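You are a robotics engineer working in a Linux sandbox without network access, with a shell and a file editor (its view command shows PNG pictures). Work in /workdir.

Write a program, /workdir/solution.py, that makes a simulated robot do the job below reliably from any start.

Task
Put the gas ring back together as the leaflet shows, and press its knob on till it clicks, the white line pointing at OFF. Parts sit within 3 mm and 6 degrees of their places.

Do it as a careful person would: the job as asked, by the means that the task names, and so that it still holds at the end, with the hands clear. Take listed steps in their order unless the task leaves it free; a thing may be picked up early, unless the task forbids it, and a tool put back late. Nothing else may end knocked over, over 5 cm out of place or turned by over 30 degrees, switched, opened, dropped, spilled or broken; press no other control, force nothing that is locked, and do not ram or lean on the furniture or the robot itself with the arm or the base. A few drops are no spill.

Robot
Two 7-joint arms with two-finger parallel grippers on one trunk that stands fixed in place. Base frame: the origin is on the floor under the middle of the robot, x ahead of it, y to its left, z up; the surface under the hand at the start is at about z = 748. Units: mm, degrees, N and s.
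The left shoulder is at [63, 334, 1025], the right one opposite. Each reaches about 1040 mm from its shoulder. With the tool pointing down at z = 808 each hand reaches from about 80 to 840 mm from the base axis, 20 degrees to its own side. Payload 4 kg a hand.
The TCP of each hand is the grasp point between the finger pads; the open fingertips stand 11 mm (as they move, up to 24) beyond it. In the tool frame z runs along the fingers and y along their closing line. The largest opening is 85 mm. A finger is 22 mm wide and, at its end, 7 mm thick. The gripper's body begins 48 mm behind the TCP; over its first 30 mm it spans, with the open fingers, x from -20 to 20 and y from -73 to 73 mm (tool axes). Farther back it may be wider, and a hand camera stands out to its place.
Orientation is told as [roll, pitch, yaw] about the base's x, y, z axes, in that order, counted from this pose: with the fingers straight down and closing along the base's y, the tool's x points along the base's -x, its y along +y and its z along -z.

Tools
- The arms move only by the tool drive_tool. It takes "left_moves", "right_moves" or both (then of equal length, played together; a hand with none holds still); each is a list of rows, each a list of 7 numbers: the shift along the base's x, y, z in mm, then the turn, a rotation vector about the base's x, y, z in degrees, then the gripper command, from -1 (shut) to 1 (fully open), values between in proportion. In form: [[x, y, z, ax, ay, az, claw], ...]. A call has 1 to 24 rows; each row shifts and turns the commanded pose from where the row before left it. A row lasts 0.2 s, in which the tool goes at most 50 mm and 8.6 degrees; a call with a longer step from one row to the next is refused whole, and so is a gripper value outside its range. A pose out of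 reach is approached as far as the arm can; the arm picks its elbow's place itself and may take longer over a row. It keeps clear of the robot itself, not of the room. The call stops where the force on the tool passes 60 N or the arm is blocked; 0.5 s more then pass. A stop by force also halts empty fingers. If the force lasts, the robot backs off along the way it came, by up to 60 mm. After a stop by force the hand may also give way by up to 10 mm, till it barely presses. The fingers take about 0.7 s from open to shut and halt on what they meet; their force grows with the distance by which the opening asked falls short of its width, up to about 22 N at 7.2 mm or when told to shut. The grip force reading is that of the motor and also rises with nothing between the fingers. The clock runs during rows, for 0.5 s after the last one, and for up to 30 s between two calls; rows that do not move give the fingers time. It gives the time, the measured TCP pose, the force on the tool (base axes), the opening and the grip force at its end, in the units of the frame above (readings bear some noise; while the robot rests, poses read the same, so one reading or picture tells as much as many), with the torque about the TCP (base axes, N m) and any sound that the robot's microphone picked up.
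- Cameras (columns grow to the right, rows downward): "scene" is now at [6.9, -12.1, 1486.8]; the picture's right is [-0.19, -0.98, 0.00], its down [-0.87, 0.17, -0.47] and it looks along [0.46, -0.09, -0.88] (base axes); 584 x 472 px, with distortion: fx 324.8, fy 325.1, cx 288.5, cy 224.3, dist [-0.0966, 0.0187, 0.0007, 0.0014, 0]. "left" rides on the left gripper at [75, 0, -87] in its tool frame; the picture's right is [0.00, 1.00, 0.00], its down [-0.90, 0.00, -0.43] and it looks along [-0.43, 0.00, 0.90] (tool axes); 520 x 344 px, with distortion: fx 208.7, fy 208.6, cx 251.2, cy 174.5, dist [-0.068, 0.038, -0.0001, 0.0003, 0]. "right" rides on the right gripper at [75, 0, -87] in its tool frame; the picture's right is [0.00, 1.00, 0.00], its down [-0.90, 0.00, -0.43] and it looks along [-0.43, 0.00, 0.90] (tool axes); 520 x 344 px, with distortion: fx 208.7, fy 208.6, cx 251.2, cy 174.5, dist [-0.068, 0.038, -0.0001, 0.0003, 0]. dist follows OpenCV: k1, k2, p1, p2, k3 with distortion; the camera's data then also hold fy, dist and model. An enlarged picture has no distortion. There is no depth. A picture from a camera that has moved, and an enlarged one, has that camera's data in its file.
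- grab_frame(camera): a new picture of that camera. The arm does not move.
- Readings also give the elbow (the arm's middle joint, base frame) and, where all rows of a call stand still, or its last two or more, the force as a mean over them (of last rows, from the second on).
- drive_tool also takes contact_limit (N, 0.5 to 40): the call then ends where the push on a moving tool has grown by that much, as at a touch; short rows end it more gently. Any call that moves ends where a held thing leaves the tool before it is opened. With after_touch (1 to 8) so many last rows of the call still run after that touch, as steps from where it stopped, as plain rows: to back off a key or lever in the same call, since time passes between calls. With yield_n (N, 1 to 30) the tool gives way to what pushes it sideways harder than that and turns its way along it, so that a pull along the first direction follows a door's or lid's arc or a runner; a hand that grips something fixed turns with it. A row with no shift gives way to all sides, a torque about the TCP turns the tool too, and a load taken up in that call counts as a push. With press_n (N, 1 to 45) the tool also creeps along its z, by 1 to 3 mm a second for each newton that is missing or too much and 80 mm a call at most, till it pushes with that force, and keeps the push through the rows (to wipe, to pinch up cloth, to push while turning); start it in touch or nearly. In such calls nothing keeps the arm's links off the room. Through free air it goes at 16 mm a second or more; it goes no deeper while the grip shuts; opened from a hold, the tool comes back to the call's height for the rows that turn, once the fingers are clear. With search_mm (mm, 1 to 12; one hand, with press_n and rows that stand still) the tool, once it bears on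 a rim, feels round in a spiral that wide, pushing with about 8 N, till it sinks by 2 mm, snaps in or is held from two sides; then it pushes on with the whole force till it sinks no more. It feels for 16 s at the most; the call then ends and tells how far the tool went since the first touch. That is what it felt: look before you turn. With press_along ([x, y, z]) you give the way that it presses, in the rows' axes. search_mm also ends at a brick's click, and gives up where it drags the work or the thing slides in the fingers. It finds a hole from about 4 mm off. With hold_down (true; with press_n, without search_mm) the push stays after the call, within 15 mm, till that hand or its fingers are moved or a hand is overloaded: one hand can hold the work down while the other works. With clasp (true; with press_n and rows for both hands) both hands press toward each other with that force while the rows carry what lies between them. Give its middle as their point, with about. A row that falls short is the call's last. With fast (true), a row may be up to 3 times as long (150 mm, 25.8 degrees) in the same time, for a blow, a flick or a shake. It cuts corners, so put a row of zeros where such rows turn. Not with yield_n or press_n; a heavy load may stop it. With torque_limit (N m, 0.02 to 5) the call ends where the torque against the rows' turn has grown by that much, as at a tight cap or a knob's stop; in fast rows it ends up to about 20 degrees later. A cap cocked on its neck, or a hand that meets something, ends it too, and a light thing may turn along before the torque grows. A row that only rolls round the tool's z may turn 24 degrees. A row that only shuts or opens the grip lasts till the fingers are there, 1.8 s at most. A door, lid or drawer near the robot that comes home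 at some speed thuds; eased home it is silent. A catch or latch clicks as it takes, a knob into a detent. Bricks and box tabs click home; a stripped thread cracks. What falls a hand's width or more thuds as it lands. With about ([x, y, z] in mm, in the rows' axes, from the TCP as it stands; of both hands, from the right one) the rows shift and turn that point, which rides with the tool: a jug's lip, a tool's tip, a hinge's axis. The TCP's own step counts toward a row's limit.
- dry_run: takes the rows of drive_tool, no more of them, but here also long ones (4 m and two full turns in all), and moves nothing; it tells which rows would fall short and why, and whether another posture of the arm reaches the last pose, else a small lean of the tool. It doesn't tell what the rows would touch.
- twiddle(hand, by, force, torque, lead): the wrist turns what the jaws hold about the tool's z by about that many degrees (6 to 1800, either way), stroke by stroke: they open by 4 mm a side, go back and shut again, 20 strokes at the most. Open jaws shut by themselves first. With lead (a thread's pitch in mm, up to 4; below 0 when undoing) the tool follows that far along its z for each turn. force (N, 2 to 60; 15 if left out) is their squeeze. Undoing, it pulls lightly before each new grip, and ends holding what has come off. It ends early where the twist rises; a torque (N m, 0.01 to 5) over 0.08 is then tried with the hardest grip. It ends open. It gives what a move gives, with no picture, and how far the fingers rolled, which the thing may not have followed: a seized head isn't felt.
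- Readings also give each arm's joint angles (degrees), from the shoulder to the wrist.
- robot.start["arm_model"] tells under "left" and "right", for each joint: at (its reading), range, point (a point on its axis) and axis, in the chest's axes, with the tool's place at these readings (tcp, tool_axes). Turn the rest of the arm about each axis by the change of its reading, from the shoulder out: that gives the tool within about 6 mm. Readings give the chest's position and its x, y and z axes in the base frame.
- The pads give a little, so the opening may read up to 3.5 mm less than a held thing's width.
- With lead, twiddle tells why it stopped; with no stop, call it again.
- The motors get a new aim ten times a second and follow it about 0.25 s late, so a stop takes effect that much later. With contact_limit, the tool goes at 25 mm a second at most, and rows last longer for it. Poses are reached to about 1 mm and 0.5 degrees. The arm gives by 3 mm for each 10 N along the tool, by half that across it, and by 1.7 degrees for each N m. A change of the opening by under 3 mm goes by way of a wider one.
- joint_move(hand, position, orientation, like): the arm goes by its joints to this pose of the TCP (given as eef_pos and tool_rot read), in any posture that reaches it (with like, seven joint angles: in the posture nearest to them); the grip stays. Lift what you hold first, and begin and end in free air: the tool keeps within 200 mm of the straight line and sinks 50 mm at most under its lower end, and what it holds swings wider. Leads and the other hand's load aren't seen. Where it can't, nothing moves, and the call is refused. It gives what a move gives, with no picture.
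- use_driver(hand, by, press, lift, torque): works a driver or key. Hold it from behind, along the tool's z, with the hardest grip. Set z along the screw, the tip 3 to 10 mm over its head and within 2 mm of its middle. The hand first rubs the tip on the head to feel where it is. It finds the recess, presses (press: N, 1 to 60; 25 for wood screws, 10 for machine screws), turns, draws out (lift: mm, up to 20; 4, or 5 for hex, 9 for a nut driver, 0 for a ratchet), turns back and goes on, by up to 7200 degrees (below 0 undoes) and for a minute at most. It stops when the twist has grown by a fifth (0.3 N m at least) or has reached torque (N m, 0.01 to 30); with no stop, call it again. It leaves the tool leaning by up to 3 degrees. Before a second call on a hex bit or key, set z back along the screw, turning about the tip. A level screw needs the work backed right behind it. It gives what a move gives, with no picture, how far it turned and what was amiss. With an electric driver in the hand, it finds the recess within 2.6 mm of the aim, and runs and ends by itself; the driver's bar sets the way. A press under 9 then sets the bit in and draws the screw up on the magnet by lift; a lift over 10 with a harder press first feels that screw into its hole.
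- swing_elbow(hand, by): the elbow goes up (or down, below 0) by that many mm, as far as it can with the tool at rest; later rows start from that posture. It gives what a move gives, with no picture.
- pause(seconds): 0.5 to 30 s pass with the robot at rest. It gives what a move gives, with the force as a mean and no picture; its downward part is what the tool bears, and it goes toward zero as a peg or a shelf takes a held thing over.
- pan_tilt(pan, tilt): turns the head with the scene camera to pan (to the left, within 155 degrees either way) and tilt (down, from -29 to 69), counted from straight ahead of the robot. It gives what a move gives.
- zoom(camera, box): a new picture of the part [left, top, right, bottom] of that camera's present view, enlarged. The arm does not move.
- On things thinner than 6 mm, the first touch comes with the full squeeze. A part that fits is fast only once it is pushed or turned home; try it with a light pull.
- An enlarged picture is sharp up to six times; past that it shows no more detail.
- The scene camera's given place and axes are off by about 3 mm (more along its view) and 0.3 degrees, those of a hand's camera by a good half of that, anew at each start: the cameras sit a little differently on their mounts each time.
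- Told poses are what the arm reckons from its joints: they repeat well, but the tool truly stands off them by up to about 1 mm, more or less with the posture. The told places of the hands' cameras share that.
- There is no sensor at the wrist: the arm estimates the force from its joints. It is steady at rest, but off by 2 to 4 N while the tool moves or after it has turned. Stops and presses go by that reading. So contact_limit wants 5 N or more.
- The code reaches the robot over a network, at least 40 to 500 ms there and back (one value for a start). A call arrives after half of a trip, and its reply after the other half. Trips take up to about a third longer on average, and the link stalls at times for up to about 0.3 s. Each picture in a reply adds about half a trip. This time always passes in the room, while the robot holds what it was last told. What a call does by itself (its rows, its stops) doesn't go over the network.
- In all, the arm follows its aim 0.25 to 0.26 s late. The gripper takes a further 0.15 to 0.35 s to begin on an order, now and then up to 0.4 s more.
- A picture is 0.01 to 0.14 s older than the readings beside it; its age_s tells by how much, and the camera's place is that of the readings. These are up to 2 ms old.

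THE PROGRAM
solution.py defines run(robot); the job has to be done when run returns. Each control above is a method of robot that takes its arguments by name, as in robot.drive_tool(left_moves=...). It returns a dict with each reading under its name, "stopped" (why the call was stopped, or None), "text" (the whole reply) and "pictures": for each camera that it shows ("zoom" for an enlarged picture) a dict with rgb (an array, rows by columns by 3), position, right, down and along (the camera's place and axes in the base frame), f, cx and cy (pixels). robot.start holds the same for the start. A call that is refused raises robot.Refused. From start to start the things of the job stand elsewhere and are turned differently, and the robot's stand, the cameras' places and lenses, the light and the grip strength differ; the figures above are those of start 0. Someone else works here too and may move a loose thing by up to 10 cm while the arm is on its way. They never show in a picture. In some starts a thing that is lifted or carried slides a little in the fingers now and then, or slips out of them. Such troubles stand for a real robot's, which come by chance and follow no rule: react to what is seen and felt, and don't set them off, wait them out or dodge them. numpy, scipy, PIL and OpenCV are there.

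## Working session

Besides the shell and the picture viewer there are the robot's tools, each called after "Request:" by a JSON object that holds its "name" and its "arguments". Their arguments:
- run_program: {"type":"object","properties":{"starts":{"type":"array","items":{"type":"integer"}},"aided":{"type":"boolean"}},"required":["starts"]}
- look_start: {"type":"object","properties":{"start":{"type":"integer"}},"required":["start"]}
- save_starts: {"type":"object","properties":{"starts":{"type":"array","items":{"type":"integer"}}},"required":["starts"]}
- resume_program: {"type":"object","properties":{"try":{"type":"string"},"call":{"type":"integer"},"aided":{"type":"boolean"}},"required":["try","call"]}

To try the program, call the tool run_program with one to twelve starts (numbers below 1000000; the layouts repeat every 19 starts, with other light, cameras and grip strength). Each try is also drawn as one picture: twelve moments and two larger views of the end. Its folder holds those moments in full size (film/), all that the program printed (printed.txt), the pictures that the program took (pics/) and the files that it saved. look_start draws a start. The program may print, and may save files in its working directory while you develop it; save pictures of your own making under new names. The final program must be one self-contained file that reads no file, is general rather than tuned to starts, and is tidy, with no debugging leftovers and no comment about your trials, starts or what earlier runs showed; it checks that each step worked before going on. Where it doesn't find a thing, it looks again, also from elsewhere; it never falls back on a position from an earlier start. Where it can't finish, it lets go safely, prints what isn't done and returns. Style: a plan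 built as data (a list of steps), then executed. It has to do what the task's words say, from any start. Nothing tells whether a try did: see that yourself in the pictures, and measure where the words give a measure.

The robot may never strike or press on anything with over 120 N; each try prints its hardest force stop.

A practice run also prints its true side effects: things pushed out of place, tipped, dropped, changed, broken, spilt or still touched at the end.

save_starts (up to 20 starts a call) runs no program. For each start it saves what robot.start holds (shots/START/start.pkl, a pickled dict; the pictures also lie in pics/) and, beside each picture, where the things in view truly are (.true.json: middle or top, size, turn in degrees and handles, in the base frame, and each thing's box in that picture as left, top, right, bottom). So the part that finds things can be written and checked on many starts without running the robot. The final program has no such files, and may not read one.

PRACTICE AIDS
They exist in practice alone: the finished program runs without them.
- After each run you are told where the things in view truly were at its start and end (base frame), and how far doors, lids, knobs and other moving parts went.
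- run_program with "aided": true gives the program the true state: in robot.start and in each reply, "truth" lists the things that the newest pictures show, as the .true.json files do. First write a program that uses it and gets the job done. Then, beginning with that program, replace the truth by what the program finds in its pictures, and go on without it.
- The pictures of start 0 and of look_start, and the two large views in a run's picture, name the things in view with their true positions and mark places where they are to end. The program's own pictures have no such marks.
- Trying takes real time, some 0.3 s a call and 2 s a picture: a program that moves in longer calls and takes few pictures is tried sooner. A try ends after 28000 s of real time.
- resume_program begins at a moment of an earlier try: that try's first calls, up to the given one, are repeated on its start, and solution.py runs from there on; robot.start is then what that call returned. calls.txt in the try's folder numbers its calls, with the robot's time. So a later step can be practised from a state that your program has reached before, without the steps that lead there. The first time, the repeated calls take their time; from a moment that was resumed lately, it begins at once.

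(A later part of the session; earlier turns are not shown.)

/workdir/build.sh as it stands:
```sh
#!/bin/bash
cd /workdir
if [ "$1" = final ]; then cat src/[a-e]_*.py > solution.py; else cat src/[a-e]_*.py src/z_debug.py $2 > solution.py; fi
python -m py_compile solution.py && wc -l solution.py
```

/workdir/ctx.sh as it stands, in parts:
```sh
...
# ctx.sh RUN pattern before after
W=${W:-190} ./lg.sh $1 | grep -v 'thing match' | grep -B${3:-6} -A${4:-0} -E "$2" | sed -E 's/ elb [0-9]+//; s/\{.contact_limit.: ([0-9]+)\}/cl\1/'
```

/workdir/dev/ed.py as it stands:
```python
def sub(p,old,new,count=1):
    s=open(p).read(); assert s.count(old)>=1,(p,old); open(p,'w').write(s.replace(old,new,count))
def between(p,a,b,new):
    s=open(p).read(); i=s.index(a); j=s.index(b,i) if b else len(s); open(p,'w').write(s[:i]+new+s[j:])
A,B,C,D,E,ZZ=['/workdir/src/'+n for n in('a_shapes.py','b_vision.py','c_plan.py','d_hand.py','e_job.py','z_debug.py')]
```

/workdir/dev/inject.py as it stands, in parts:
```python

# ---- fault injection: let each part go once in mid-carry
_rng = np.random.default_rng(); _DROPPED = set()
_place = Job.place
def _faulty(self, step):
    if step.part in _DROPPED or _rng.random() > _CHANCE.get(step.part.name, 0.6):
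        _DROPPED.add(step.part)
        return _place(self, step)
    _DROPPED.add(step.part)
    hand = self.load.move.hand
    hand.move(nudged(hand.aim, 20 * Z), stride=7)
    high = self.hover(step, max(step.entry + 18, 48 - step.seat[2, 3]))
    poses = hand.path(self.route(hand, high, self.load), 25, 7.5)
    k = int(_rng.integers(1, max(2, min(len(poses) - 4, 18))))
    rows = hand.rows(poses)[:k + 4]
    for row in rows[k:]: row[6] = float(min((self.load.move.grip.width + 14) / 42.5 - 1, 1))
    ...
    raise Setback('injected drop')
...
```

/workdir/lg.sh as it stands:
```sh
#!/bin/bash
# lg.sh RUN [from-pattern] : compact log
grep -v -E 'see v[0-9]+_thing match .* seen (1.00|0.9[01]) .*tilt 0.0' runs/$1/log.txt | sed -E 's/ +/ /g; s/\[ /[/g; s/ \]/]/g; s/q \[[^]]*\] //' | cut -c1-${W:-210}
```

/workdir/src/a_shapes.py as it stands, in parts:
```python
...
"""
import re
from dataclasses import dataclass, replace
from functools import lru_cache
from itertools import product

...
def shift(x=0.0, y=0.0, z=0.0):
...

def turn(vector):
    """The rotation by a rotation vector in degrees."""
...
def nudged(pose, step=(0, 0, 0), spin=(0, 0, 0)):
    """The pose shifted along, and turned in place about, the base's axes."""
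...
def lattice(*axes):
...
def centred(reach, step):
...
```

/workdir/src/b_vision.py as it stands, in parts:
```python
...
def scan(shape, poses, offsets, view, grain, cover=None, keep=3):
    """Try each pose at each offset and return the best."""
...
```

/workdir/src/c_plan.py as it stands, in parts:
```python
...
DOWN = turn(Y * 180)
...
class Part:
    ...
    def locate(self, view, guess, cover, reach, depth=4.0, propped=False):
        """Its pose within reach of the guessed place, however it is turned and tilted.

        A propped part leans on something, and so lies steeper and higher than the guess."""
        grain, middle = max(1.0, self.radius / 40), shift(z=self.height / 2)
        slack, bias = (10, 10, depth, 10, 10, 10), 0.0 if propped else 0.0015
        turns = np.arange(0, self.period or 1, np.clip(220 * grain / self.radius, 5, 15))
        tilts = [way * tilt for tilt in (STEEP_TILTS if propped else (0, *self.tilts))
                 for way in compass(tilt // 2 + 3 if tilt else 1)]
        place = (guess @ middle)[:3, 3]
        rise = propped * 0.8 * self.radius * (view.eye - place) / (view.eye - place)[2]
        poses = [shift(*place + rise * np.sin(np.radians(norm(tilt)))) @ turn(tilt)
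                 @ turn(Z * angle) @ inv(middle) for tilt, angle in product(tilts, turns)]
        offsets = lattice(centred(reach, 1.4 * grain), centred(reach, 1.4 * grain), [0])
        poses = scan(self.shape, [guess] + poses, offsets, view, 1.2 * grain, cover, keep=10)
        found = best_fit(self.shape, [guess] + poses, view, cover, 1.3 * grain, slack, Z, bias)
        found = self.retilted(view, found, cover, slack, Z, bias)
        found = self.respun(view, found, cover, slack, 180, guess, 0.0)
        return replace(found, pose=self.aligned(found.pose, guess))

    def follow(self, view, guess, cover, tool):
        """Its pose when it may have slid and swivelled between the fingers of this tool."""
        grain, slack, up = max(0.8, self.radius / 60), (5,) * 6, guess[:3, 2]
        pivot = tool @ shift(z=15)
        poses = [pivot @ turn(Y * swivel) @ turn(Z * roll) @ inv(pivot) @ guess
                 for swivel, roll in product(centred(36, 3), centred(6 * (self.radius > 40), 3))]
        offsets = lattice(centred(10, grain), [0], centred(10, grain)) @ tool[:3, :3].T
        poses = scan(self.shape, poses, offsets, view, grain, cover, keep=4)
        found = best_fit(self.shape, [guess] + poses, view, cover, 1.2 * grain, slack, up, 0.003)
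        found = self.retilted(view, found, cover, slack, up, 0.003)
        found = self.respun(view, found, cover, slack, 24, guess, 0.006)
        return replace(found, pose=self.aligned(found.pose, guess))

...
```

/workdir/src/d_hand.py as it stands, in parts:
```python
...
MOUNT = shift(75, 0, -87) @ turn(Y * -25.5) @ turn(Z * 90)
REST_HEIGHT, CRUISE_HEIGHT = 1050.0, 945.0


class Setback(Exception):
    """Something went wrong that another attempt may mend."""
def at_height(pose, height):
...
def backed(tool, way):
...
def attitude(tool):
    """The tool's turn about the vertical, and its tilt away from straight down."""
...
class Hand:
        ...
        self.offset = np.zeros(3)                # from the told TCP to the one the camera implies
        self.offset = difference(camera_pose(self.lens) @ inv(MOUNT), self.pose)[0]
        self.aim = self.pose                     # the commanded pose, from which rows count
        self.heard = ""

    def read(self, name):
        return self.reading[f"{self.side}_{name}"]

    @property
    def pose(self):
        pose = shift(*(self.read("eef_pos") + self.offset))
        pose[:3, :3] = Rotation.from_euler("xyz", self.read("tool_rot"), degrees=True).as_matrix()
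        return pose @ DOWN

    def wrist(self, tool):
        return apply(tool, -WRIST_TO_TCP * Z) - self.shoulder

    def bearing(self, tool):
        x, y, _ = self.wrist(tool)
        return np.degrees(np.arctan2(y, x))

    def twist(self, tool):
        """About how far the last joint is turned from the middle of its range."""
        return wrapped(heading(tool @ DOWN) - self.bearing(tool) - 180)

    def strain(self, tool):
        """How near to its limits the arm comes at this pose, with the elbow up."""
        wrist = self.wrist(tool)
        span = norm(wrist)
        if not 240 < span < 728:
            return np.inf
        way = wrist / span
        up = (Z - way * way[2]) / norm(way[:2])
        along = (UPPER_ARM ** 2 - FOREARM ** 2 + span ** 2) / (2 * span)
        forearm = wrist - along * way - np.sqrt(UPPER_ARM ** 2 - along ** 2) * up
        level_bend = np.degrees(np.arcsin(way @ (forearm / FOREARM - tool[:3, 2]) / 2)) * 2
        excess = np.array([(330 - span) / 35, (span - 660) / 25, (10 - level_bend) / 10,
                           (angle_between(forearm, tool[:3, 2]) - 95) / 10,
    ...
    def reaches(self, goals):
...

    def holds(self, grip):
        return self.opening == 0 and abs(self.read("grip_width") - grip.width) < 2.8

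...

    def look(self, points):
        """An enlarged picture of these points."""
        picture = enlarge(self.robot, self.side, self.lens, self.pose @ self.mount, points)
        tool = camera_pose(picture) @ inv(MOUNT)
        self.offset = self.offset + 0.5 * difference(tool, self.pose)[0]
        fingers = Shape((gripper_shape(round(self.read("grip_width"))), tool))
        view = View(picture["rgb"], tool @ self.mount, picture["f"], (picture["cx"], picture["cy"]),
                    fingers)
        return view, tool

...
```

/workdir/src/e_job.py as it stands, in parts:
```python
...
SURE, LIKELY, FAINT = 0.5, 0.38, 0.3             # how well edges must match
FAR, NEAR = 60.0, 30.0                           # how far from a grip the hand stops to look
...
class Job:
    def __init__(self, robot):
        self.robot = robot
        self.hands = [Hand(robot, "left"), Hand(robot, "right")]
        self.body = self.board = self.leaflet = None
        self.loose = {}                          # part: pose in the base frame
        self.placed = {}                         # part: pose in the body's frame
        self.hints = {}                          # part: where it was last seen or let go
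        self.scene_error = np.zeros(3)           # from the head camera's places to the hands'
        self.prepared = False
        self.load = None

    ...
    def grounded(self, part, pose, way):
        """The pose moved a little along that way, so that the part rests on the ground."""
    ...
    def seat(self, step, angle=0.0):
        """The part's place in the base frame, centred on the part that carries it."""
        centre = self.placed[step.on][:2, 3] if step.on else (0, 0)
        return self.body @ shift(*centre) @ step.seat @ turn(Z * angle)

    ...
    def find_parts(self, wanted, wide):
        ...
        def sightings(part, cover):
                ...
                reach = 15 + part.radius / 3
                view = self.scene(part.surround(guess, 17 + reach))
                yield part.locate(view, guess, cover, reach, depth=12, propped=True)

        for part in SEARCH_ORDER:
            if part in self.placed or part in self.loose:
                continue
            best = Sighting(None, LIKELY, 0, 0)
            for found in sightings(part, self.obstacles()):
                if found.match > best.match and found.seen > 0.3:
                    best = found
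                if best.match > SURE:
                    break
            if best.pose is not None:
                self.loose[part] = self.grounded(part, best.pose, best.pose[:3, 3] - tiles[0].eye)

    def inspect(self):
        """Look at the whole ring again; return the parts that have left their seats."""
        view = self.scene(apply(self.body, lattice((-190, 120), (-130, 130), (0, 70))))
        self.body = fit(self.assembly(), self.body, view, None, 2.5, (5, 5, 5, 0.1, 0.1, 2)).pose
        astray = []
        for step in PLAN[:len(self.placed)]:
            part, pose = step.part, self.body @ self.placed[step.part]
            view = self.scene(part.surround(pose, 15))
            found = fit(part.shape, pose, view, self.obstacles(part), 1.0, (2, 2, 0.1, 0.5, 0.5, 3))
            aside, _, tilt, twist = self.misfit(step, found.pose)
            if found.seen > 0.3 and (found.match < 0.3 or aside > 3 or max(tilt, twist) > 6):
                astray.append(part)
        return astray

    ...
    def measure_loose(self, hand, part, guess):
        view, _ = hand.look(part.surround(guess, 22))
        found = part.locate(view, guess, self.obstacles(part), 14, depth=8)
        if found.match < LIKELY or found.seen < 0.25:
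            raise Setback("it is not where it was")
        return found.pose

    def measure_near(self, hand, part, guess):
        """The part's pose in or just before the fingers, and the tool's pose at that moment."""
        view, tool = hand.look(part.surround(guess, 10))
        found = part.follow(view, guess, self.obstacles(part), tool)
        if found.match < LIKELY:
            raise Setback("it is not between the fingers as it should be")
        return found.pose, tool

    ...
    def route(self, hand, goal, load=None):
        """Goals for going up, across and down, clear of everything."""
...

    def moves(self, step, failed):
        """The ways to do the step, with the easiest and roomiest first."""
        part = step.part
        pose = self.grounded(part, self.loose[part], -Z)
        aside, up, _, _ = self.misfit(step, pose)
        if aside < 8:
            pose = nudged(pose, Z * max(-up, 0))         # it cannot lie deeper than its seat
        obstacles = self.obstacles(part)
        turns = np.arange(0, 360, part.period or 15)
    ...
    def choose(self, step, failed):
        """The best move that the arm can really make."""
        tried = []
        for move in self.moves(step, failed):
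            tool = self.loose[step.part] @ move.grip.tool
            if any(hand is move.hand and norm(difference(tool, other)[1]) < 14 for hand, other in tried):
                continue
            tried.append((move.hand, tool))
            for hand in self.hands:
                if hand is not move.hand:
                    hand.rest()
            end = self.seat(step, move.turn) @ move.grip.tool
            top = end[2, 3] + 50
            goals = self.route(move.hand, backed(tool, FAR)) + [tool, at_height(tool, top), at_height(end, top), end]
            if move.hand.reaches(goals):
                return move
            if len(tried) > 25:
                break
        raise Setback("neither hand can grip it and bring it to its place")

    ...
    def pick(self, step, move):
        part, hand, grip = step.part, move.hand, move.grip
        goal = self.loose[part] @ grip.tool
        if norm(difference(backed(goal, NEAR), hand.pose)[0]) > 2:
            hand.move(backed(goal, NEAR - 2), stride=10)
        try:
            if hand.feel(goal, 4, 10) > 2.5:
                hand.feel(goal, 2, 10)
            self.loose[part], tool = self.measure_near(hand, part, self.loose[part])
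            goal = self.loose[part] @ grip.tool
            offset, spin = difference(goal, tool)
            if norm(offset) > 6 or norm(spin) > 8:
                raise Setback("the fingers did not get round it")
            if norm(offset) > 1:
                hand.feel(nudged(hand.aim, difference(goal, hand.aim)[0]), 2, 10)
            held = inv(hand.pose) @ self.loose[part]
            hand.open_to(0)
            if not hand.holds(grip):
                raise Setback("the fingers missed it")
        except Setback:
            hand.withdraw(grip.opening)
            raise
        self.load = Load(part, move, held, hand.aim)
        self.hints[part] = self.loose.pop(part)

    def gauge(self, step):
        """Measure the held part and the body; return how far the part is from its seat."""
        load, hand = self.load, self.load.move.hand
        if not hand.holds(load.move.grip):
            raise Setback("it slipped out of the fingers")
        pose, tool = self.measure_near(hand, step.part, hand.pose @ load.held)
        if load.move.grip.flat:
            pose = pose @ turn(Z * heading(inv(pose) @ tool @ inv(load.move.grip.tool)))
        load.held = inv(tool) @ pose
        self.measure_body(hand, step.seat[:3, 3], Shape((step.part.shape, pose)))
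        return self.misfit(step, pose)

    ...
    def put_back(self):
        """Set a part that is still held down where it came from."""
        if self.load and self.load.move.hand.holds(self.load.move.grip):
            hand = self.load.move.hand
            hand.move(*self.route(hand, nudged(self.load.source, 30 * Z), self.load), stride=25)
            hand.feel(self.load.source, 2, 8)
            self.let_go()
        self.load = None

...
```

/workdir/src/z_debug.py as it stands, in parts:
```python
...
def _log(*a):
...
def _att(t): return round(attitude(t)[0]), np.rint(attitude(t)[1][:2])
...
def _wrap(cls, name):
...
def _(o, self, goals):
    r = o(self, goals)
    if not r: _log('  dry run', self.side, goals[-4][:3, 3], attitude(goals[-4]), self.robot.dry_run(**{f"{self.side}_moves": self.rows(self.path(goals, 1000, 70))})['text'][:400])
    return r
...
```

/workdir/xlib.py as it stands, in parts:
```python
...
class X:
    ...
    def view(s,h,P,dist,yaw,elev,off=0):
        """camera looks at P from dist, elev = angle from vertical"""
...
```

View /tmp/m.png

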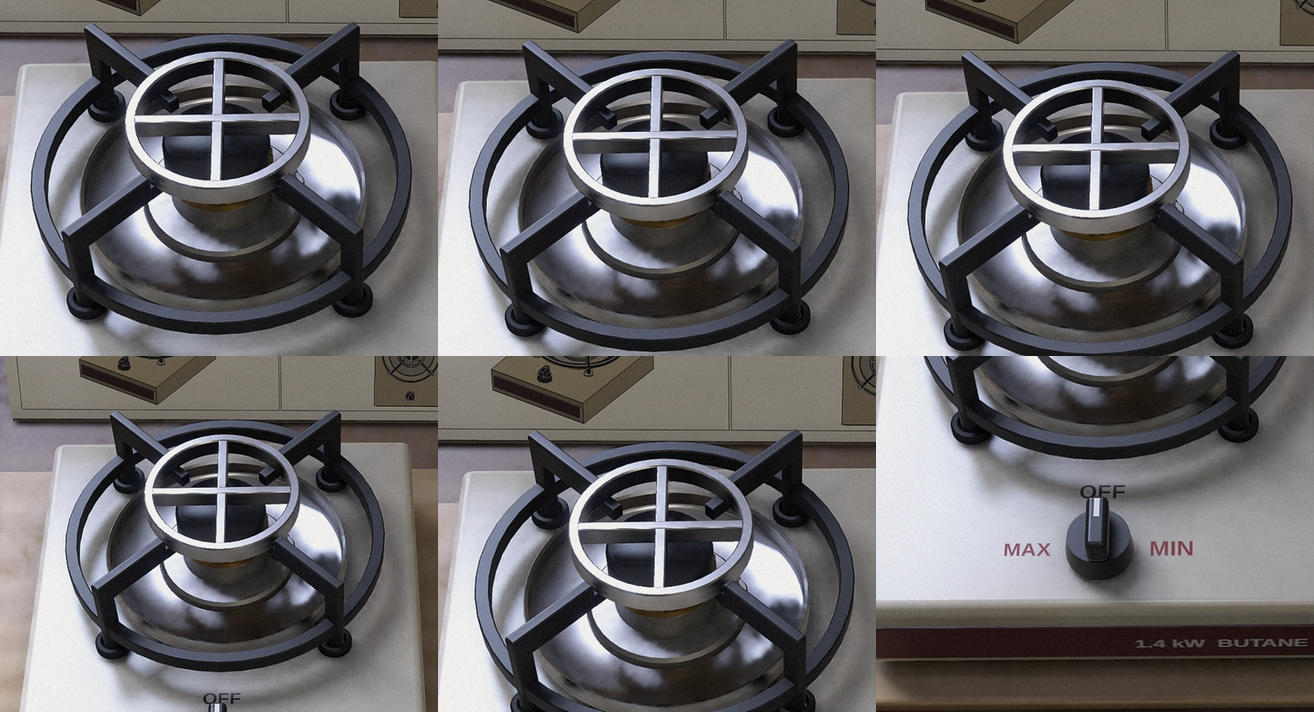

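```bash
cd /workdir && cp -r src dev/src_019 && python - <<'E'
exec(open('/workdir/dev/ed.py').read())
# posture
sub(A,"import re\nfrom dataclasses","import re\nfrom contextlib import suppress\nfrom dataclasses")
sub(D,"REST_HEIGHT, CRUISE_HEIGHT = 1050.0, 945.0\n","REST_HEIGHT, CRUISE_HEIGHT = 1050.0, 945.0\nELBOW_UP = [-38, 13, 0, 90, 0, 77, 0]            # joint angles at rest, far from their ends\n")
between(D,"    def holds(self, grip):","    def look(self",'''    @property
    def holding(self):
        return self.opening == 0 and self.read("grip_width") > 1.5

    def rest(self):
        """Go out to the hand's own side, clear of the work and of the head camera's view."""
        if self.resting:
            return
        place, yaw = [380, 580 * self.sign, REST_HEIGHT], -142 * self.sign
        goals = [at_height(self.pose, max(self.pose[2, 3], CRUISE_HEIGHT + 40)),
                 shift(*place) @ turn(Z * yaw) @ DOWN]
        direct = self.reaches(goals)
        self.move(*goals if direct else goals[:1])
        if not direct or abs(self.read("joint angles")[2]) > 45:
            with suppress(self.robot.Refused):
                self.reading = self.robot.joint_move(hand=self.side, position=place,
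                                                     orientation=[0, 0, yaw], like=ELBOW_UP)
                self.aim = self.pose
            self.move(goals[1])
        self.resting = True

''')
# shifted in the fingers
sub(C,'''    def follow(self, view, guess, cover, tool):
        """Its pose when it may have slid and swivelled between the fingers of this tool."""''',
'''    def follow(self, view, guess, cover, tool, play=0):
        """Its pose when it may have slid and swivelled between the fingers of this tool.

        Play is how far it may have moved toward either finger."""''')
sub(C,'''        offsets = lattice(centred(10, grain), [0], centred(10, grain)) @ tool[:3, :3].T
        poses = scan(self.shape, poses, offsets, view, grain, cover, keep=4)''',
'''        offsets = lattice(centred(10, grain), sorted({-play, 0, play}), centred(10, grain))
        poses = scan(self.shape, poses, offsets @ tool[:3, :3].T, view, grain, cover, keep=4)''')
sub(E,"    def measure_near(self, hand, part, guess):","    def measure_near(self, hand, part, guess, play=0):")
sub(E,"part.follow(view, guess, self.obstacles(part), tool)","part.follow(view, guess, self.obstacles(part), tool, play)")
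sub(E,"            if not hand.holds(grip):\n","            if not hand.holding or abs(hand.read(\"grip_width\") - grip.width) > 2.8:\n")
sub(E,'''        if not hand.holds(load.move.grip):
            raise Setback("it slipped out of the fingers")
        pose, tool = self.measure_near(hand, step.part, hand.pose @ load.held)
''','''        if not hand.holding:
            raise Setback("it slipped out of the fingers")
        play = int(abs(hand.read("grip_width") - load.move.grip.width) / 2)
        pose, tool = self.measure_near(hand, step.part, hand.pose @ load.held, play)
''')
sub(E,"self.load.move.hand.holds(self.load.move.grip)","self.load.move.hand.holding")
# centring
sub(E,'''        """The part's place in the base frame, centred on the part that carries it."""
        centre = self.placed[step.on][:2, 3] if step.on else (0, 0)''','''        """The part's place in the base frame, halfway to the middle of the part that carries it."""
        centre = self.placed[step.on][:2, 3] / 2 if step.on else (0, 0)''')
sub(E,"aside > 3 or max(tilt, twist) > 6","aside > 4 or max(tilt, twist) > 6")
# depth errors
between(E,"    def moves(self, step, failed):","        turns = np.arange",'''    def moves(self, step, pose, failed):
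        """The ways to do the step with the part at this pose, the easiest and roomiest first."""
        part, obstacles = step.part, self.obstacles(step.part)
''')
sub(E,'''        """The best move that the arm can really make."""
        tried = []
        for move in self.moves(step, failed):
''','''        """The best move that the arm can really make; the part may lie higher than it seemed."""
        pose, tried = self.grounded(step.part, self.loose[step.part], -Z), []
        for move in chain.from_iterable(self.moves(step, nudged(pose, Z * lift), failed)
                                        for lift in (0, 1.5, 3, 6, 9)):
''')
sub(A,"from itertools import product","from itertools import chain, product")
sub(E,'''            goals = self.route(move.hand, backed(tool, FAR)) + [tool, at_height(tool, top), at_height(end, top), end]
            if move.hand.reaches(goals):''','''            carry = [tool, at_height(tool, top), at_height(end, top), end]
            if move.hand.reaches(self.route(move.hand, backed(tool, FAR)) + carry):''')
# decoys
sub(E,"        self.scene_error = np.zeros(3) ","        self.misses = []                         # (part, place) where a hand looked in vain\n        self.scene_error = np.zeros(3) ")
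sub(E,'''            for found in sightings(part, self.obstacles()):
                if found.match''','''            for found in sightings(part, self.obstacles()):
                found.match -= 0.1 * sum(missed is part and norm((found.pose[:3, 3] - place)[:2]) < 20
                                         for missed, place in self.misses)
                if found.match''')
sub(E,'''        if found.match < LIKELY or found.seen < 0.25:
            raise''','''        if found.match < LIKELY or found.seen < 0.25:
            self.misses.append((part, guess[:3, 3]))
            raise''')
sub(ZZ,"    if not r: _log('  dry run', self.side, goals[-4][:3, 3], attitude(goals[-4]),","    if not r: _log('  dry run', self.side, goals[-4:][0][:3, 3], _att(goals[-4:][0]),")
open(ZZ,'a').write('''@_wrap(Hand, 'rest')
def _(o, self):
    was = self.resting; o(self)
    if not was: _log('rested', self.side, np.rint(self.read('joint angles')).astype(int).tolist())
''')
E
./build.sh && grep -n "holds" src/*.py dev/inject.py
```

```text
1634 solution.py
src/c_plan.py:11:    width: float         # the opening that holds the part
```

Request:
{"name": "run_program", "arguments": {"starts": [35,30,36,47,48,49,50,51,52,53,54,55]}}

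```text
start 35: the program ran to its end; ended at 345 s after 227 calls; force stops 0; side effects: none; picture: runs/021_start35/film.png
truly, at the start (base frame, mm): gas ring body middle [548.0, 11.0, 807.0], turned -92.0 degrees; drip dish middle [619.0, -243.0, 767.0], turned -148.0 degrees; burner head middle [534.0, -406.0, 759.0], turned -66.0 degrees; flame crown middle [440.0, -374.0, 766.0], turned -119.0 degrees; burner cap middle [415.0, 203.0, 766.0], turned -172.0 degrees; pan support middle [576.0, 379.0, 785.0], turned 106.0 degrees; coffee pot trivet middle [414.0, -215.0, 766.0], turned -129.0 degrees; gas knob middle [408.0, 389.0, 774.0], turned -34.0 degrees; beech pastry board middle [546.0, 11.0, 754.0], turned -92.0 degrees
truly, at the end (base frame, mm): gas ring body middle [548.0, 11.0, 807.0], turned -92.0 degrees; drip dish middle [575.0, 10.0, 828.0], turned -137.0 degrees; burner head middle [576.0, 2.0, 840.0], turned -92.0 degrees; flame crown middle [576.0, 11.0, 853.0], turned -30.0 degrees; burner cap middle [576.0, 12.0, 862.0], turned -173.0 degrees; pan support middle [575.0, 10.0, 852.0], turned 88.0 degrees; coffee pot trivet middle [576.0, 10.0, 881.0], turned 178.0 degrees; gas knob middle [428.0, 15.0, 837.0], turned -92.0 degrees
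The gas ring is put together.

start 30: the program ran to its end; ended at 460 s after 364 calls; force stops 0; side effects: none; picture: runs/021_start30/film.png
truly, at the start (base frame, mm): gas ring body middle [498.0, 3.0, 807.0], turned -92.0 degrees; drip dish middle [564.0, -234.0, 767.0], turned -92.0 degrees; burner head middle [329.0, -411.0, 759.0], turned -27.0 degrees; flame crown middle [402.0, -304.0, 768.0], turned -155.0 degrees; burner cap middle [361.0, 297.0, 765.0], turned -7.0 degrees; pan support middle [556.0, 261.0, 791.0], turned -92.0 degrees; coffee pot trivet middle [372.0, -186.0, 766.0], turned -10.0 degrees; gas knob middle [373.0, 381.0, 774.0], turned -122.0 degrees; beech pastry board middle [496.0, 3.0, 754.0], turned -92.0 degrees
truly, at the end (base frame, mm): gas ring body middle [498.0, 3.0, 807.0], turned -92.0 degrees; drip dish middle [525.0, 2.0, 828.0], turned -26.0 degrees; burner head middle [525.0, -7.0, 840.0], turned -92.0 degrees; flame crown middle [526.0, 1.0, 853.0], turned -67.0 degrees; burner cap middle [526.0, 1.0, 862.0], turned -58.0 degrees; pan support middle [525.0, 2.0, 852.0], turned -92.0 degrees; coffee pot trivet middle [526.0, 3.0, 881.0], turned -2.0 degrees; gas knob middle [378.0, 7.0, 837.0], turned -92.0 degrees
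drip dish: it is not where it was
drip dish: it slipped out of the fingers
drip dish: it slipped out of the fingers
burner cap: it slipped out of the fingers
The gas ring is put together.

start 36: the program ran to its end; ended at 406 s after 298 calls; force stops 0; side effects: none; picture: runs/021_start36/film.png
truly, at the start (base frame, mm): gas ring body middle [554.0, 66.0, 807.0], turned -89.0 degrees; drip dish middle [631.0, -168.0, 767.0], turned -89.0 degrees; burner head middle [585.0, -319.0, 770.0], turned 108.0 degrees; flame crown middle [505.0, -346.0, 756.0], turned -4.0 degrees; burner cap middle [421.0, 269.0, 766.0], turned 104.0 degrees; pan support middle [600.0, 326.0, 791.0], turned -89.0 degrees; coffee pot trivet middle [462.0, -209.0, 766.0], turned 114.0 degrees; gas knob middle [382.0, 350.0, 774.0], turned -81.0 degrees; beech pastry board middle [552.0, 66.0, 754.0], turned -89.0 degrees
truly, at the end (base frame, mm): gas ring body middle [554.0, 66.0, 807.0], turned -89.0 degrees; drip dish middle [581.0, 67.0, 828.0], turned -60.0 degrees; burner head middle [582.0, 58.0, 840.0], turned -89.0 degrees; flame crown middle [582.0, 66.0, 853.0], turned -33.0 degrees; burner cap middle [582.0, 66.0, 862.0], turned 75.0 degrees; pan support middle [581.0, 66.0, 852.0], turned -89.0 degrees; coffee pot trivet middle [581.0, 67.0, 881.0], turned 92.0 degrees; gas knob middle [434.0, 64.0, 837.0], turned -89.0 degrees
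burner head: it slipped out of the fingers
burner head: it slipped out of the fingers
pan support: it slipped out of the fingers
The gas ring is put together.

start 47: the program ran to its end; ended at 278 s after 248 calls; force stops 0; side effects: none; picture: runs/021_start47/film.png
truly, at the start (base frame, mm): gas ring body middle [590.0, 56.0, 807.0], turned -89.0 degrees; drip dish middle [669.0, -177.0, 767.0], turned -89.0 degrees; burner head middle [472.0, -255.0, 771.0], turned 90.0 degrees; flame crown middle [426.0, -150.0, 768.0], turned 133.0 degrees; burner cap middle [432.0, 270.0, 766.0], turned 176.0 degrees; pan support middle [619.0, 408.0, 791.0], turned -31.0 degrees; coffee pot trivet middle [520.0, -363.0, 761.0], turned 90.0 degrees; gas knob middle [438.0, 357.0, 774.0], turned 69.0 degrees; beech pastry board middle [588.0, 56.0, 754.0], turned -89.0 degrees
truly, at the end (base frame, mm): gas ring body middle [590.0, 56.0, 807.0], turned -89.0 degrees; drip dish middle [617.0, 57.0, 828.0], turned -72.0 degrees; burner head middle [618.0, 48.0, 840.0], turned -88.0 degrees; flame crown middle [618.0, 57.0, 853.0], turned 149.0 degrees; burner cap middle [618.0, 57.0, 862.0], turned 147.0 degrees; pan support middle [617.0, 56.0, 852.0], turned 2.0 degrees; coffee pot trivet middle [617.0, 56.0, 881.0], turned 91.0 degrees; gas knob middle [470.0, 53.0, 837.0], turned -89.0 degrees
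The gas ring is put together.

start 48: the program ran to its end; ended at 404 s after 258 calls; force stops 0; side effects: none; picture: runs/021_start48/film.png
truly, at the start (base frame, mm): gas ring body middle [503.0, 6.0, 807.0], turned -91.0 degrees; drip dish middle [573.0, -230.0, 767.0], turned -91.0 degrees; burner head middle [524.0, -380.0, 771.0], turned -62.0 degrees; flame crown middle [341.0, -396.0, 763.0], turned -4.0 degrees; burner cap middle [402.0, 243.0, 766.0], turned 25.0 degrees; pan support middle [557.0, 265.0, 791.0], turned -91.0 degrees; coffee pot trivet middle [381.0, -210.0, 766.0], turned -174.0 degrees; gas knob middle [354.0, 375.0, 774.0], turned 41.0 degrees; beech pastry board middle [501.0, 6.0, 754.0], turned -91.0 degrees
truly, at the end (base frame, mm): gas ring body middle [503.0, 6.0, 807.0], turned -91.0 degrees; drip dish middle [530.0, 5.0, 828.0], turned -66.0 degrees; burner head middle [530.0, -3.0, 840.0], turned -91.0 degrees; flame crown middle [530.0, 6.0, 853.0], turned 69.0 degrees; burner cap middle [530.0, 6.0, 862.0], turned -6.0 degrees; pan support middle [530.0, 6.0, 852.0], turned -91.0 degrees; coffee pot trivet middle [530.0, 6.0, 881.0], turned -91.0 degrees; gas knob middle [383.0, 7.0, 837.0], turned -91.0 degrees
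flame crown: it is not between the fingers as it should be
The gas ring is put together.

start 49: the program ran to its end; ended at 301 s after 235 calls; force stops 0; side effects: none; picture: runs/021_start49/film.png
truly, at the start (base frame, mm): gas ring body middle [498.0, 3.0, 807.0], turned -92.0 degrees; drip dish middle [564.0, -234.0, 767.0], turned -92.0 degrees; burner head middle [329.0, -410.0, 759.0], turned -27.0 degrees; flame crown middle [402.0, -304.0, 768.0], turned -155.0 degrees; burner cap middle [360.0, 298.0, 765.0], turned -6.0 degrees; pan support middle [555.0, 262.0, 791.0], turned -92.0 degrees; coffee pot trivet middle [372.0, -186.0, 766.0], turned -10.0 degrees; gas knob middle [373.0, 381.0, 774.0], turned -122.0 degrees; beech pastry board middle [496.0, 3.0, 754.0], turned -92.0 degrees
truly, at the end (base frame, mm): gas ring body middle [498.0, 3.0, 807.0], turned -92.0 degrees; drip dish middle [525.0, 2.0, 828.0], turned -65.0 degrees; burner head middle [525.0, -5.0, 840.0], turned -92.0 degrees; flame crown middle [526.0, 3.0, 853.0], turned -66.0 degrees; burner cap middle [526.0, 3.0, 862.0], turned -53.0 degrees; pan support middle [525.0, 3.0, 852.0], turned -92.0 degrees; coffee pot trivet middle [526.0, 2.0, 881.0], turned 89.0 degrees; gas knob middle [378.0, 7.0, 837.0], turned -91.0 degrees
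The gas ring is put together.

start 50: the program ran to its end; ended at 700 s after 666 calls; force stops 0; side effects: none; picture: runs/021_start50/film.png
truly, at the start (base frame, mm): gas ring body middle [383.0, 72.0, 807.0], turned -90.0 degrees; drip dish middle [496.0, -257.0, 767.0], turned 12.0 degrees; burner head middle [323.0, -345.0, 759.0], turned 131.0 degrees; flame crown middle [225.0, -312.0, 766.0], turned -75.0 degrees; burner cap middle [247.0, 245.0, 766.0], turned 87.0 degrees; pan support middle [444.0, 360.0, 791.0], turned -92.0 degrees; coffee pot trivet middle [239.0, -142.0, 766.0], turned -51.0 degrees; gas knob middle [255.0, 410.0, 774.0], turned 123.0 degrees; gas ring leaflet middle [681.0, 144.0, 881.0], turned -91.0 degrees; beech pastry board middle [381.0, 72.0, 754.0], turned -90.0 degrees
truly, at the end (base frame, mm): gas ring body middle [383.0, 72.0, 807.0], turned -90.0 degrees; drip dish middle [410.0, 71.0, 828.0], turned 42.0 degrees; burner head middle [410.0, 62.0, 840.0], turned -90.0 degrees; flame crown middle [411.0, 72.0, 853.0], turned -46.0 degrees; burner cap middle [411.0, 72.0, 862.0], turned 71.0 degrees; pan support middle [410.0, 71.0, 852.0], turned -90.0 degrees; coffee pot trivet middle [411.0, 71.0, 881.0], turned -1.0 degrees; gas knob middle [263.0, 72.0, 837.0], turned -90.0 degrees
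flame crown: it does not sit right
burner cap: it slipped out of the fingers
trivet: it slipped out of the fingers
knob: it does not go onto its seat
knob: it does not go onto its seat
knob: it does not go onto its seat
knob: it slipped out of the fingers
The gas ring is put together.

start 51: the program ran to its end; ended at 421 s after 323 calls; force stops 0; side effects: none; picture: runs/021_start51/film.png
truly, at the start (base frame, mm): gas ring body middle [509.0, 132.0, 807.0], turned -94.0 degrees; drip dish middle [615.0, -95.0, 767.0], turned -90.0 degrees; burner head middle [519.0, -288.0, 759.0], turned -78.0 degrees; flame crown middle [426.0, -198.0, 768.0], turned 86.0 degrees; burner cap middle [397.0, 358.0, 765.0], turned 102.0 degrees; pan support middle [590.0, 446.0, 791.0], turned 107.0 degrees; coffee pot trivet middle [445.0, -68.0, 766.0], turned -90.0 degrees; gas knob middle [374.0, 456.0, 774.0], turned -159.0 degrees; beech pastry board middle [540.0, 140.0, 754.0], turned -90.0 degrees
truly, at the end (base frame, mm): gas ring body middle [509.0, 132.0, 807.0], turned -94.0 degrees; drip dish middle [535.0, 129.0, 828.0], turned -63.0 degrees; burner head middle [536.0, 121.0, 840.0], turned -95.0 degrees; flame crown middle [537.0, 129.0, 853.0], turned 97.0 degrees; burner cap middle [538.0, 128.0, 862.0], turned 52.0 degrees; pan support middle [536.0, 130.0, 852.0], turned 86.0 degrees; coffee pot trivet middle [536.0, 130.0, 881.0], turned -4.0 degrees; gas knob middle [389.0, 139.0, 837.0], turned -94.0 degrees
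burner head: it is not where it was
trivet: the gas ring is not where it was
trivet: the gas ring is not where it was
The gas ring is put together.

start 52: the program ran to its end; ended at 417 s after 280 calls; force stops 0; side effects: none; picture: runs/021_start52/film.png
truly, at the start (base frame, mm): gas ring body middle [438.0, 7.0, 807.0], turned -89.0 degrees; drip dish middle [513.0, -228.0, 767.0], turned -89.0 degrees; burner head middle [406.0, -396.0, 766.0], turned 89.0 degrees; flame crown middle [286.0, -385.0, 765.0], turned 78.0 degrees; burner cap middle [440.0, 179.0, 766.0], turned 85.0 degrees; pan support middle [493.0, 353.0, 785.0], turned 103.0 degrees; coffee pot trivet middle [343.0, -202.0, 766.0], turned -89.0 degrees; gas knob middle [320.0, 269.0, 774.0], turned -102.0 degrees; beech pastry board middle [436.0, 7.0, 754.0], turned -89.0 degrees; gas ring leaflet middle [772.0, -5.0, 881.0], turned -81.0 degrees
truly, at the end (base frame, mm): gas ring body middle [438.0, 7.0, 807.0], turned -89.0 degrees; drip dish middle [464.0, 8.0, 828.0], turned -60.0 degrees; burner head middle [464.0, -2.0, 840.0], turned -89.0 degrees; flame crown middle [465.0, 6.0, 853.0], turned -160.0 degrees; burner cap middle [466.0, 6.0, 862.0], turned 115.0 degrees; pan support middle [464.0, 7.0, 852.0], turned 91.0 degrees; coffee pot trivet middle [465.0, 7.0, 881.0], turned -89.0 degrees; gas knob middle [318.0, 5.0, 837.0], turned -89.0 degrees
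burner cap: it does not sit right
knob: it is not where it was
The gas ring is put together.

start 53: the program ran to its end; ended at 357 s after 330 calls; force stops 0; side effects: none; picture: runs/021_start53/film.png
truly, at the start (base frame, mm): gas ring body middle [447.0, -98.0, 807.0], turned -91.0 degrees; drip dish middle [516.0, -334.0, 767.0], turned -91.0 degrees; burner head middle [437.0, -494.0, 767.0], turned 91.0 degrees; flame crown middle [282.0, -474.0, 766.0], turned 161.0 degrees; burner cap middle [325.0, 301.0, 761.0], turned -57.0 degrees; pan support middle [501.0, 161.0, 791.0], turned -91.0 degrees; coffee pot trivet middle [336.0, -366.0, 766.0], turned 101.0 degrees; gas knob middle [265.0, 193.0, 768.0], turned -159.0 degrees; gas ring leaflet middle [757.0, -99.0, 881.0], turned -90.0 degrees; beech pastry board middle [445.0, -98.0, 754.0], turned -91.0 degrees
truly, at the end (base frame, mm): gas ring body middle [447.0, -98.0, 807.0], turned -91.0 degrees; drip dish middle [473.0, -98.0, 828.0], turned -62.0 degrees; burner head middle [473.0, -107.0, 840.0], turned -91.0 degrees; flame crown middle [473.0, -98.0, 853.0], turned -70.0 degrees; burner cap middle [474.0, -98.0, 862.0], turned -165.0 degrees; pan support middle [474.0, -99.0, 852.0], turned -91.0 degrees; coffee pot trivet middle [473.0, -98.0, 881.0], turned 179.0 degrees; gas knob middle [327.0, -96.0, 837.0], turned -90.0 degrees; linen box middle [525.0, 852.0, 770.0], turned -90.0 degrees
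flame crown: it slipped out of the fingers
burner cap: it slipped out of the fingers
pan support: it is not between the fingers as it should be
The gas ring is put together.

start 54: the program ran to its end; ended at 356 s after 264 calls; force stops 0; side effects: none; picture: runs/021_start54/film.png
truly, at the start (base frame, mm): gas ring body middle [548.0, 11.0, 807.0], turned -92.0 degrees; drip dish middle [619.0, -243.0, 767.0], turned -148.0 degrees; burner head middle [534.0, -406.0, 759.0], turned -66.0 degrees; flame crown middle [440.0, -374.0, 766.0], turned -119.0 degrees; burner cap middle [415.0, 203.0, 766.0], turned -172.0 degrees; pan support middle [576.0, 379.0, 785.0], turned 106.0 degrees; coffee pot trivet middle [414.0, -215.0, 766.0], turned -129.0 degrees; gas knob middle [408.0, 389.0, 774.0], turned -34.0 degrees; beech pastry board middle [546.0, 11.0, 754.0], turned -92.0 degrees
truly, at the end (base frame, mm): gas ring body middle [548.0, 11.0, 807.0], turned -92.0 degrees; drip dish middle [576.0, 10.0, 828.0], turned -137.0 degrees; burner head middle [575.0, 1.0, 840.0], turned -93.0 degrees; flame crown middle [575.0, 9.0, 853.0], turned -33.0 degrees; burner cap middle [576.0, 9.0, 862.0], turned -173.0 degrees; pan support middle [576.0, 9.0, 852.0], turned 88.0 degrees; coffee pot trivet middle [576.0, 10.0, 881.0], turned 178.0 degrees; gas knob middle [428.0, 15.0, 837.0], turned -92.0 degrees
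drip dish: it slipped out of the fingers
The gas ring is put together.

start 55: the program ran to its end; ended at 390 s after 248 calls; force stops 0; side effects: none; picture: runs/021_start55/film.png
truly, at the start (base frame, mm): gas ring body middle [554.0, 66.0, 807.0], turned -89.0 degrees; drip dish middle [631.0, -168.0, 767.0], turned -89.0 degrees; burner head middle [585.0, -319.0, 770.0], turned 108.0 degrees; flame crown middle [505.0, -346.0, 756.0], turned -4.0 degrees; burner cap middle [421.0, 269.0, 766.0], turned 104.0 degrees; pan support middle [600.0, 326.0, 791.0], turned -89.0 degrees; coffee pot trivet middle [462.0, -209.0, 766.0], turned 114.0 degrees; gas knob middle [382.0, 350.0, 774.0], turned -81.0 degrees; beech pastry board middle [552.0, 66.0, 754.0], turned -89.0 degrees
truly, at the end (base frame, mm): gas ring body middle [554.0, 66.0, 807.0], turned -89.0 degrees; drip dish middle [581.0, 67.0, 828.0], turned -60.0 degrees; burner head middle [582.0, 57.0, 840.0], turned -89.0 degrees; flame crown middle [582.0, 65.0, 853.0], turned 116.0 degrees; burner cap middle [583.0, 64.0, 862.0], turned 58.0 degrees; pan support middle [582.0, 67.0, 852.0], turned -89.0 degrees; coffee pot trivet middle [582.0, 66.0, 881.0], turned 91.0 degrees; gas knob middle [434.0, 64.0, 837.0], turned -89.0 degrees
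The gas ring is put together.
```

```bash
cd /workdir; python -c "
import json,glob
f=sorted(glob.glob('shots/0/pics/*scene*.true.json'))[0]; print(json.dumps(json.load(open(f)))[:700])"; for s in 55 51 52; do echo == $s; W=150 ./lg.sh 021_start$s | grep -v 'thing match' | awk '/MOVE burner head/{f=1} /MOVE pan support/{f=0} f' | grep -E 'MOVE|misfit (gauge|check)|contact_limit.: 8' | sed -E 's/ elb [0-9]+//; s/\{.contact_limit.: ([0-9]+)\}/cl\1/' | cut -c1-150; done
```

```text
{"time_s": 0.0, "things": [{"name": "gas ring body", "centre": [399.0, -120.0, 807.0], "size": [250.0, 306.0, 95.0], "yaw": -88.0, "tilt": 0, "foot_top_z": [760.0, 855.0], "box": [243, 152, 372, 280]}, {"name": "drip dish", "centre": [534.0, -428.0, 767.0], "size": [156.0, 156.0, 14.0], "yaw": -176.0, "tilt": 0, "foot_top_z": [760.0, 773.0], "box": [370, 134, 426, 179]}, {"name": "burner head", "centre": [385.0, -508.0, 768.0], "size": [73.0, 56.0, 22.0], "yaw": -19.0, "tilt": 26, "foot_top_z": [741.0, 796.0], "box": [434, 186, 455, 209]}, {"name": "flame crown", "centre": [237.0, -493.0, 766.0], "size": [58.0, 58.0, 17.0], "yaw": -134.0, "tilt": 20, "foot_top_z": [746.0, 786.0], "box": [450
== 55
[93.5] MOVE burner head right gripcost 1.3 w 56.0 pick [584.83 -330.1 781.55] -74 [9. -3.] strain 1.4 crowd 0.0 place 91 [10. 0.] strain 2.0 crowd 1.3
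[121.4] misfit gauge place burner head [1.11 45.16 0.71 0.02]
[124.5] misfit gauge line_up burner head [1.04 33.84 0.4 0.11]
[127.3] misfit gauge line_up burner head [1.02 32.79 0.22 0.12]
[130.2] misfit gauge line_up burner head [1.16 30.6 0.39 0.24]
[132.8] misfit gauge line_up burner head [0.81 29.65 0.22 0.18]
[139.5] r 21 cl8 at [581.02 64.61 856.05] err [0.26 -0.27 1.87] [0.27 -0.01 -0.11] F [-1.1, -1.0, 2.4] w 55.9 tw -123 
[139.5] misfit gauge place burner head [0.28 0.87 0.73 0.14]
[147.5] misfit check attempt burner head [0.53 0.63 0.7 0.31]
[147.5] MOVE flame crown right gripcost 1.3 w 58.1 pick [501.32 -344.51 771.82] 105 [-9. -3.] strain 0.8 crowd 0.0 place -134 [6. -7.] strain 1.0 crow
[170.5] misfit gauge place flame crown [1.73 24.1 0.43 0.]
[173.3] misfit gauge line_up flame crown [0.74 12.31 0.29 0.]
[176.1] misfit gauge line_up flame crown [0.65 11.23 1.01 0.]
[178.8] misfit gauge line_up flame crown [0.72 9.35 0.12 0.]
[181.5] misfit gauge line_up flame crown [0.65 8.23 0.23 0.]
[185.3] r 7 cl8 at [578.67 64.33 869.37] err [0.4 -0.18 2.14] [0.05 -0.06 -0.13] F [0.7, -1.0, 2.2] w 58.0 tw 9 
[185.3] misfit gauge place flame crown [0.39 1.12 0.38 0.]
[193.2] misfit check attempt flame crown [0.57 0.72 0.97 0.]
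[200.6] MOVE burner cap left gripcost 0.0 w 56.9 pick [419.23 270.26 782.34] 180 [0. -0.] strain 0.6 crowd 0.0 place 136 [0. 0.] strain 1.0 crowd 3.4 
[221.4] misfit gauge place burner cap [0.13 23.48 0.3 0.]
[224.4] misfit gauge line_up burner cap [1.15 12.69 0.65 0.]
[226.9] misfit gauge line_up burner cap [0.29 10.69 0.2 0.]
[231.0] l 8 cl8 at [582.01 66.3 877.44] err [0.41 -0.37 0.97] [-0.07 -0.16 -0.08] F [0.1, -0.7, 2.3] w 56.4 tw -17 
[231.0] misfit gauge place burner cap [0.65 0.15 0.07 0.]
[239.1] misfit check attempt burner cap [0.6 0.27 0.67 0.]
== 51
[72.7] MOVE burner head right gripcost 1.3 w 56.0 pick [518.81 -285.06 773.37] 132 [8. 6.] strain 0.8 crowd 0.0 place 116 [9. 4.] strain 1.4 crowd 1.3
[85.6] MOVE burner head right gripcost 1.3 w 56.0 pick [469.15 -320.98 773.48] 147 [6. 8.] strain 0.8 crowd 0.0 place 117 [9. 4.] strain 1.4 crowd 1.3
[119.7] misfit gauge place burner head [0.99 44. 0.63 0.54]
[121.4] misfit gauge line_up burner head [0.61 34.02 0.26 0.17]
[123.2] misfit gauge line_up burner head [0.55 31.55 0.21 0.21]
[129.2] r 22 cl8 at [536.1 126.28 855.26] err [-0.31 -0.04 0.35] [0.07 0.15 -0.28] F [-0.1, 1.1, 1.8] w 55.8 tw -104 
[129.2] misfit gauge place burner head [0.32 0.82 0.88 0.45]
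[134.4] misfit check attempt burner head [0.24 0.65 1.08 0.7]
[141.1] MOVE flame crown left gripcost 0.0 w 58.1 pick [424.82 -200.52 782.26] 120 [0. 0.] strain 1.1 crowd 0.0 place 131 [-1. 0.] strain 0.9 crowd 3.
[161.9] misfit gauge place flame crown [1.15 24.86 0.51 0.]
[163.9] misfit gauge line_up flame crown [0.72 13.24 0.35 0.]
[165.6] misfit gauge line_up flame crown [0.59 11.33 0.49 0.]
[168.9] l 9 cl8 at [536.64 130.37 867.54] err [0.61 -0.58 2.28] [0.09 0.01 0.18] F [-0.1, 0.9, 2.1] w 56.9 tw -25 
[168.9] misfit gauge place flame crown [0.65 1.13 0.39 0.]
[174.9] misfit check attempt flame crown [0.49 0.98 1.25 0.]
[174.9] MOVE burner cap left gripcost 0.0 w 56.9 pick [395.28 357.48 782.01] -180 [0. 0.] strain 0.6 crowd 0.0 place 131 [-1. 0.] strain 0.9 crowd 3.4
[191.9] misfit gauge place burner cap [1.15 24.15 0.33 0.]
[193.8] misfit gauge line_up burner cap [0.65 13.4 0.33 0.]
[195.5] misfit gauge line_up burner cap [0.38 10.58 0.4 0.]
[198.6] l 8 cl8 at [536.5 130.36 879.41] err [0.03 -0.71 2.67] [0.23 -0.06 -0.02] F [-0.7, -1.4, 2.9] w 56.2 tw -26 
[198.6] misfit gauge place burner cap [0.59 1.28 0.67 0.]
[204.6] misfit check attempt burner cap [0.21 0.68 1.83 0.]
== 52
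[85.1] MOVE burner head right gripcost 1.3 w 56.0 pick [404.83 -402.06 778.85] -76 [3. -2.] strain 1.3 crowd 0.0 place 106 [10. 3.] strain 1.3 crowd 1
[111.4] misfit gauge place burner head [2.12 45.26 0.15 0.5]
[114.0] misfit gauge line_up burner head [1. 33.94 0.2 0.15]
[116.3] misfit gauge line_up burner head [0.8 32.45 0.14 0.17]
[118.7] misfit gauge line_up burner head [0.75 31.17 0.17 0.16]
[121.2] misfit gauge line_up burner head [0.79 29.39 0.36 0.2]
[127.6] r 21 cl8 at [465.11 3.63 856.36] err [-0.06 -1.27 1.08] [0.07 0.23 0.16] F [-0.2, -2.0, 0.3] w 55.6 tw -109 
[127.6] misfit gauge place burner head [0.53 0.35 1.02 0.19]
[133.7] misfit check attempt burner head [0.75 0.44 0.84 0.11]
[133.7] MOVE flame crown right gripcost 1.3 w 58.1 pick [288.43 -390.77 778.59] 136 [26. 6.] strain 0.6 crowd 0.0 place -104 [-10. 2.] strain 1.0 crow
[157.5] misfit gauge place flame crown [1.34 25. 0.84 0.]
[160.0] misfit gauge line_up flame crown [0.25 13.28 0.32 0.]
[164.1] r 10 cl8 at [464.97 11.75 871.4] err [0.15 0.35 2.35] [-0.27 -0.2 0.17] F [-1.0, -1.1, 0.8] w 56.9 tw 32 
[164.1] misfit gauge place flame crown [0.65 0.95 0.73 0.]
[170.9] misfit check attempt flame crown [0.46 0.87 0.84 0.]
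[177.8] MOVE burner cap left gripcost 0.0 w 56.9 pick [437.51 175.9 782.04] 105 [0. -0.] strain 0.7 crowd 0.0 place 136 [1. 0.] strain 0.9 crowd 3.4 c
[197.1] misfit gauge place burner cap [1.62 24.67 0.76 0.]
[199.6] misfit gauge line_up burner cap [0.56 12.36 0.69 0.]
[203.7] l 10 cl8 at [464.96 7.6 878.26] err [1.2 0.11 0.94] [0.06 0.08 0.12] F [1.2, -0.2, 2.7] w 56.9 tw -6 
[203.7] misfit gauge place burner cap [0.88 0.39 0.16 0.]
[209.2] misfit check attempt burner cap [1.46 0.59 5.74 0.]
[215.3] MOVE burner cap right gripcost 3.6 w 56.9 pick [473.44 4.84 875.31] 166 [5. 19.] strain 1.0 crowd inf place 136 [14. 14.] strain 1.0 crowd 1.9
[236.9] misfit check attempt burner cap [1.11 0.76 0.72 0.]
```

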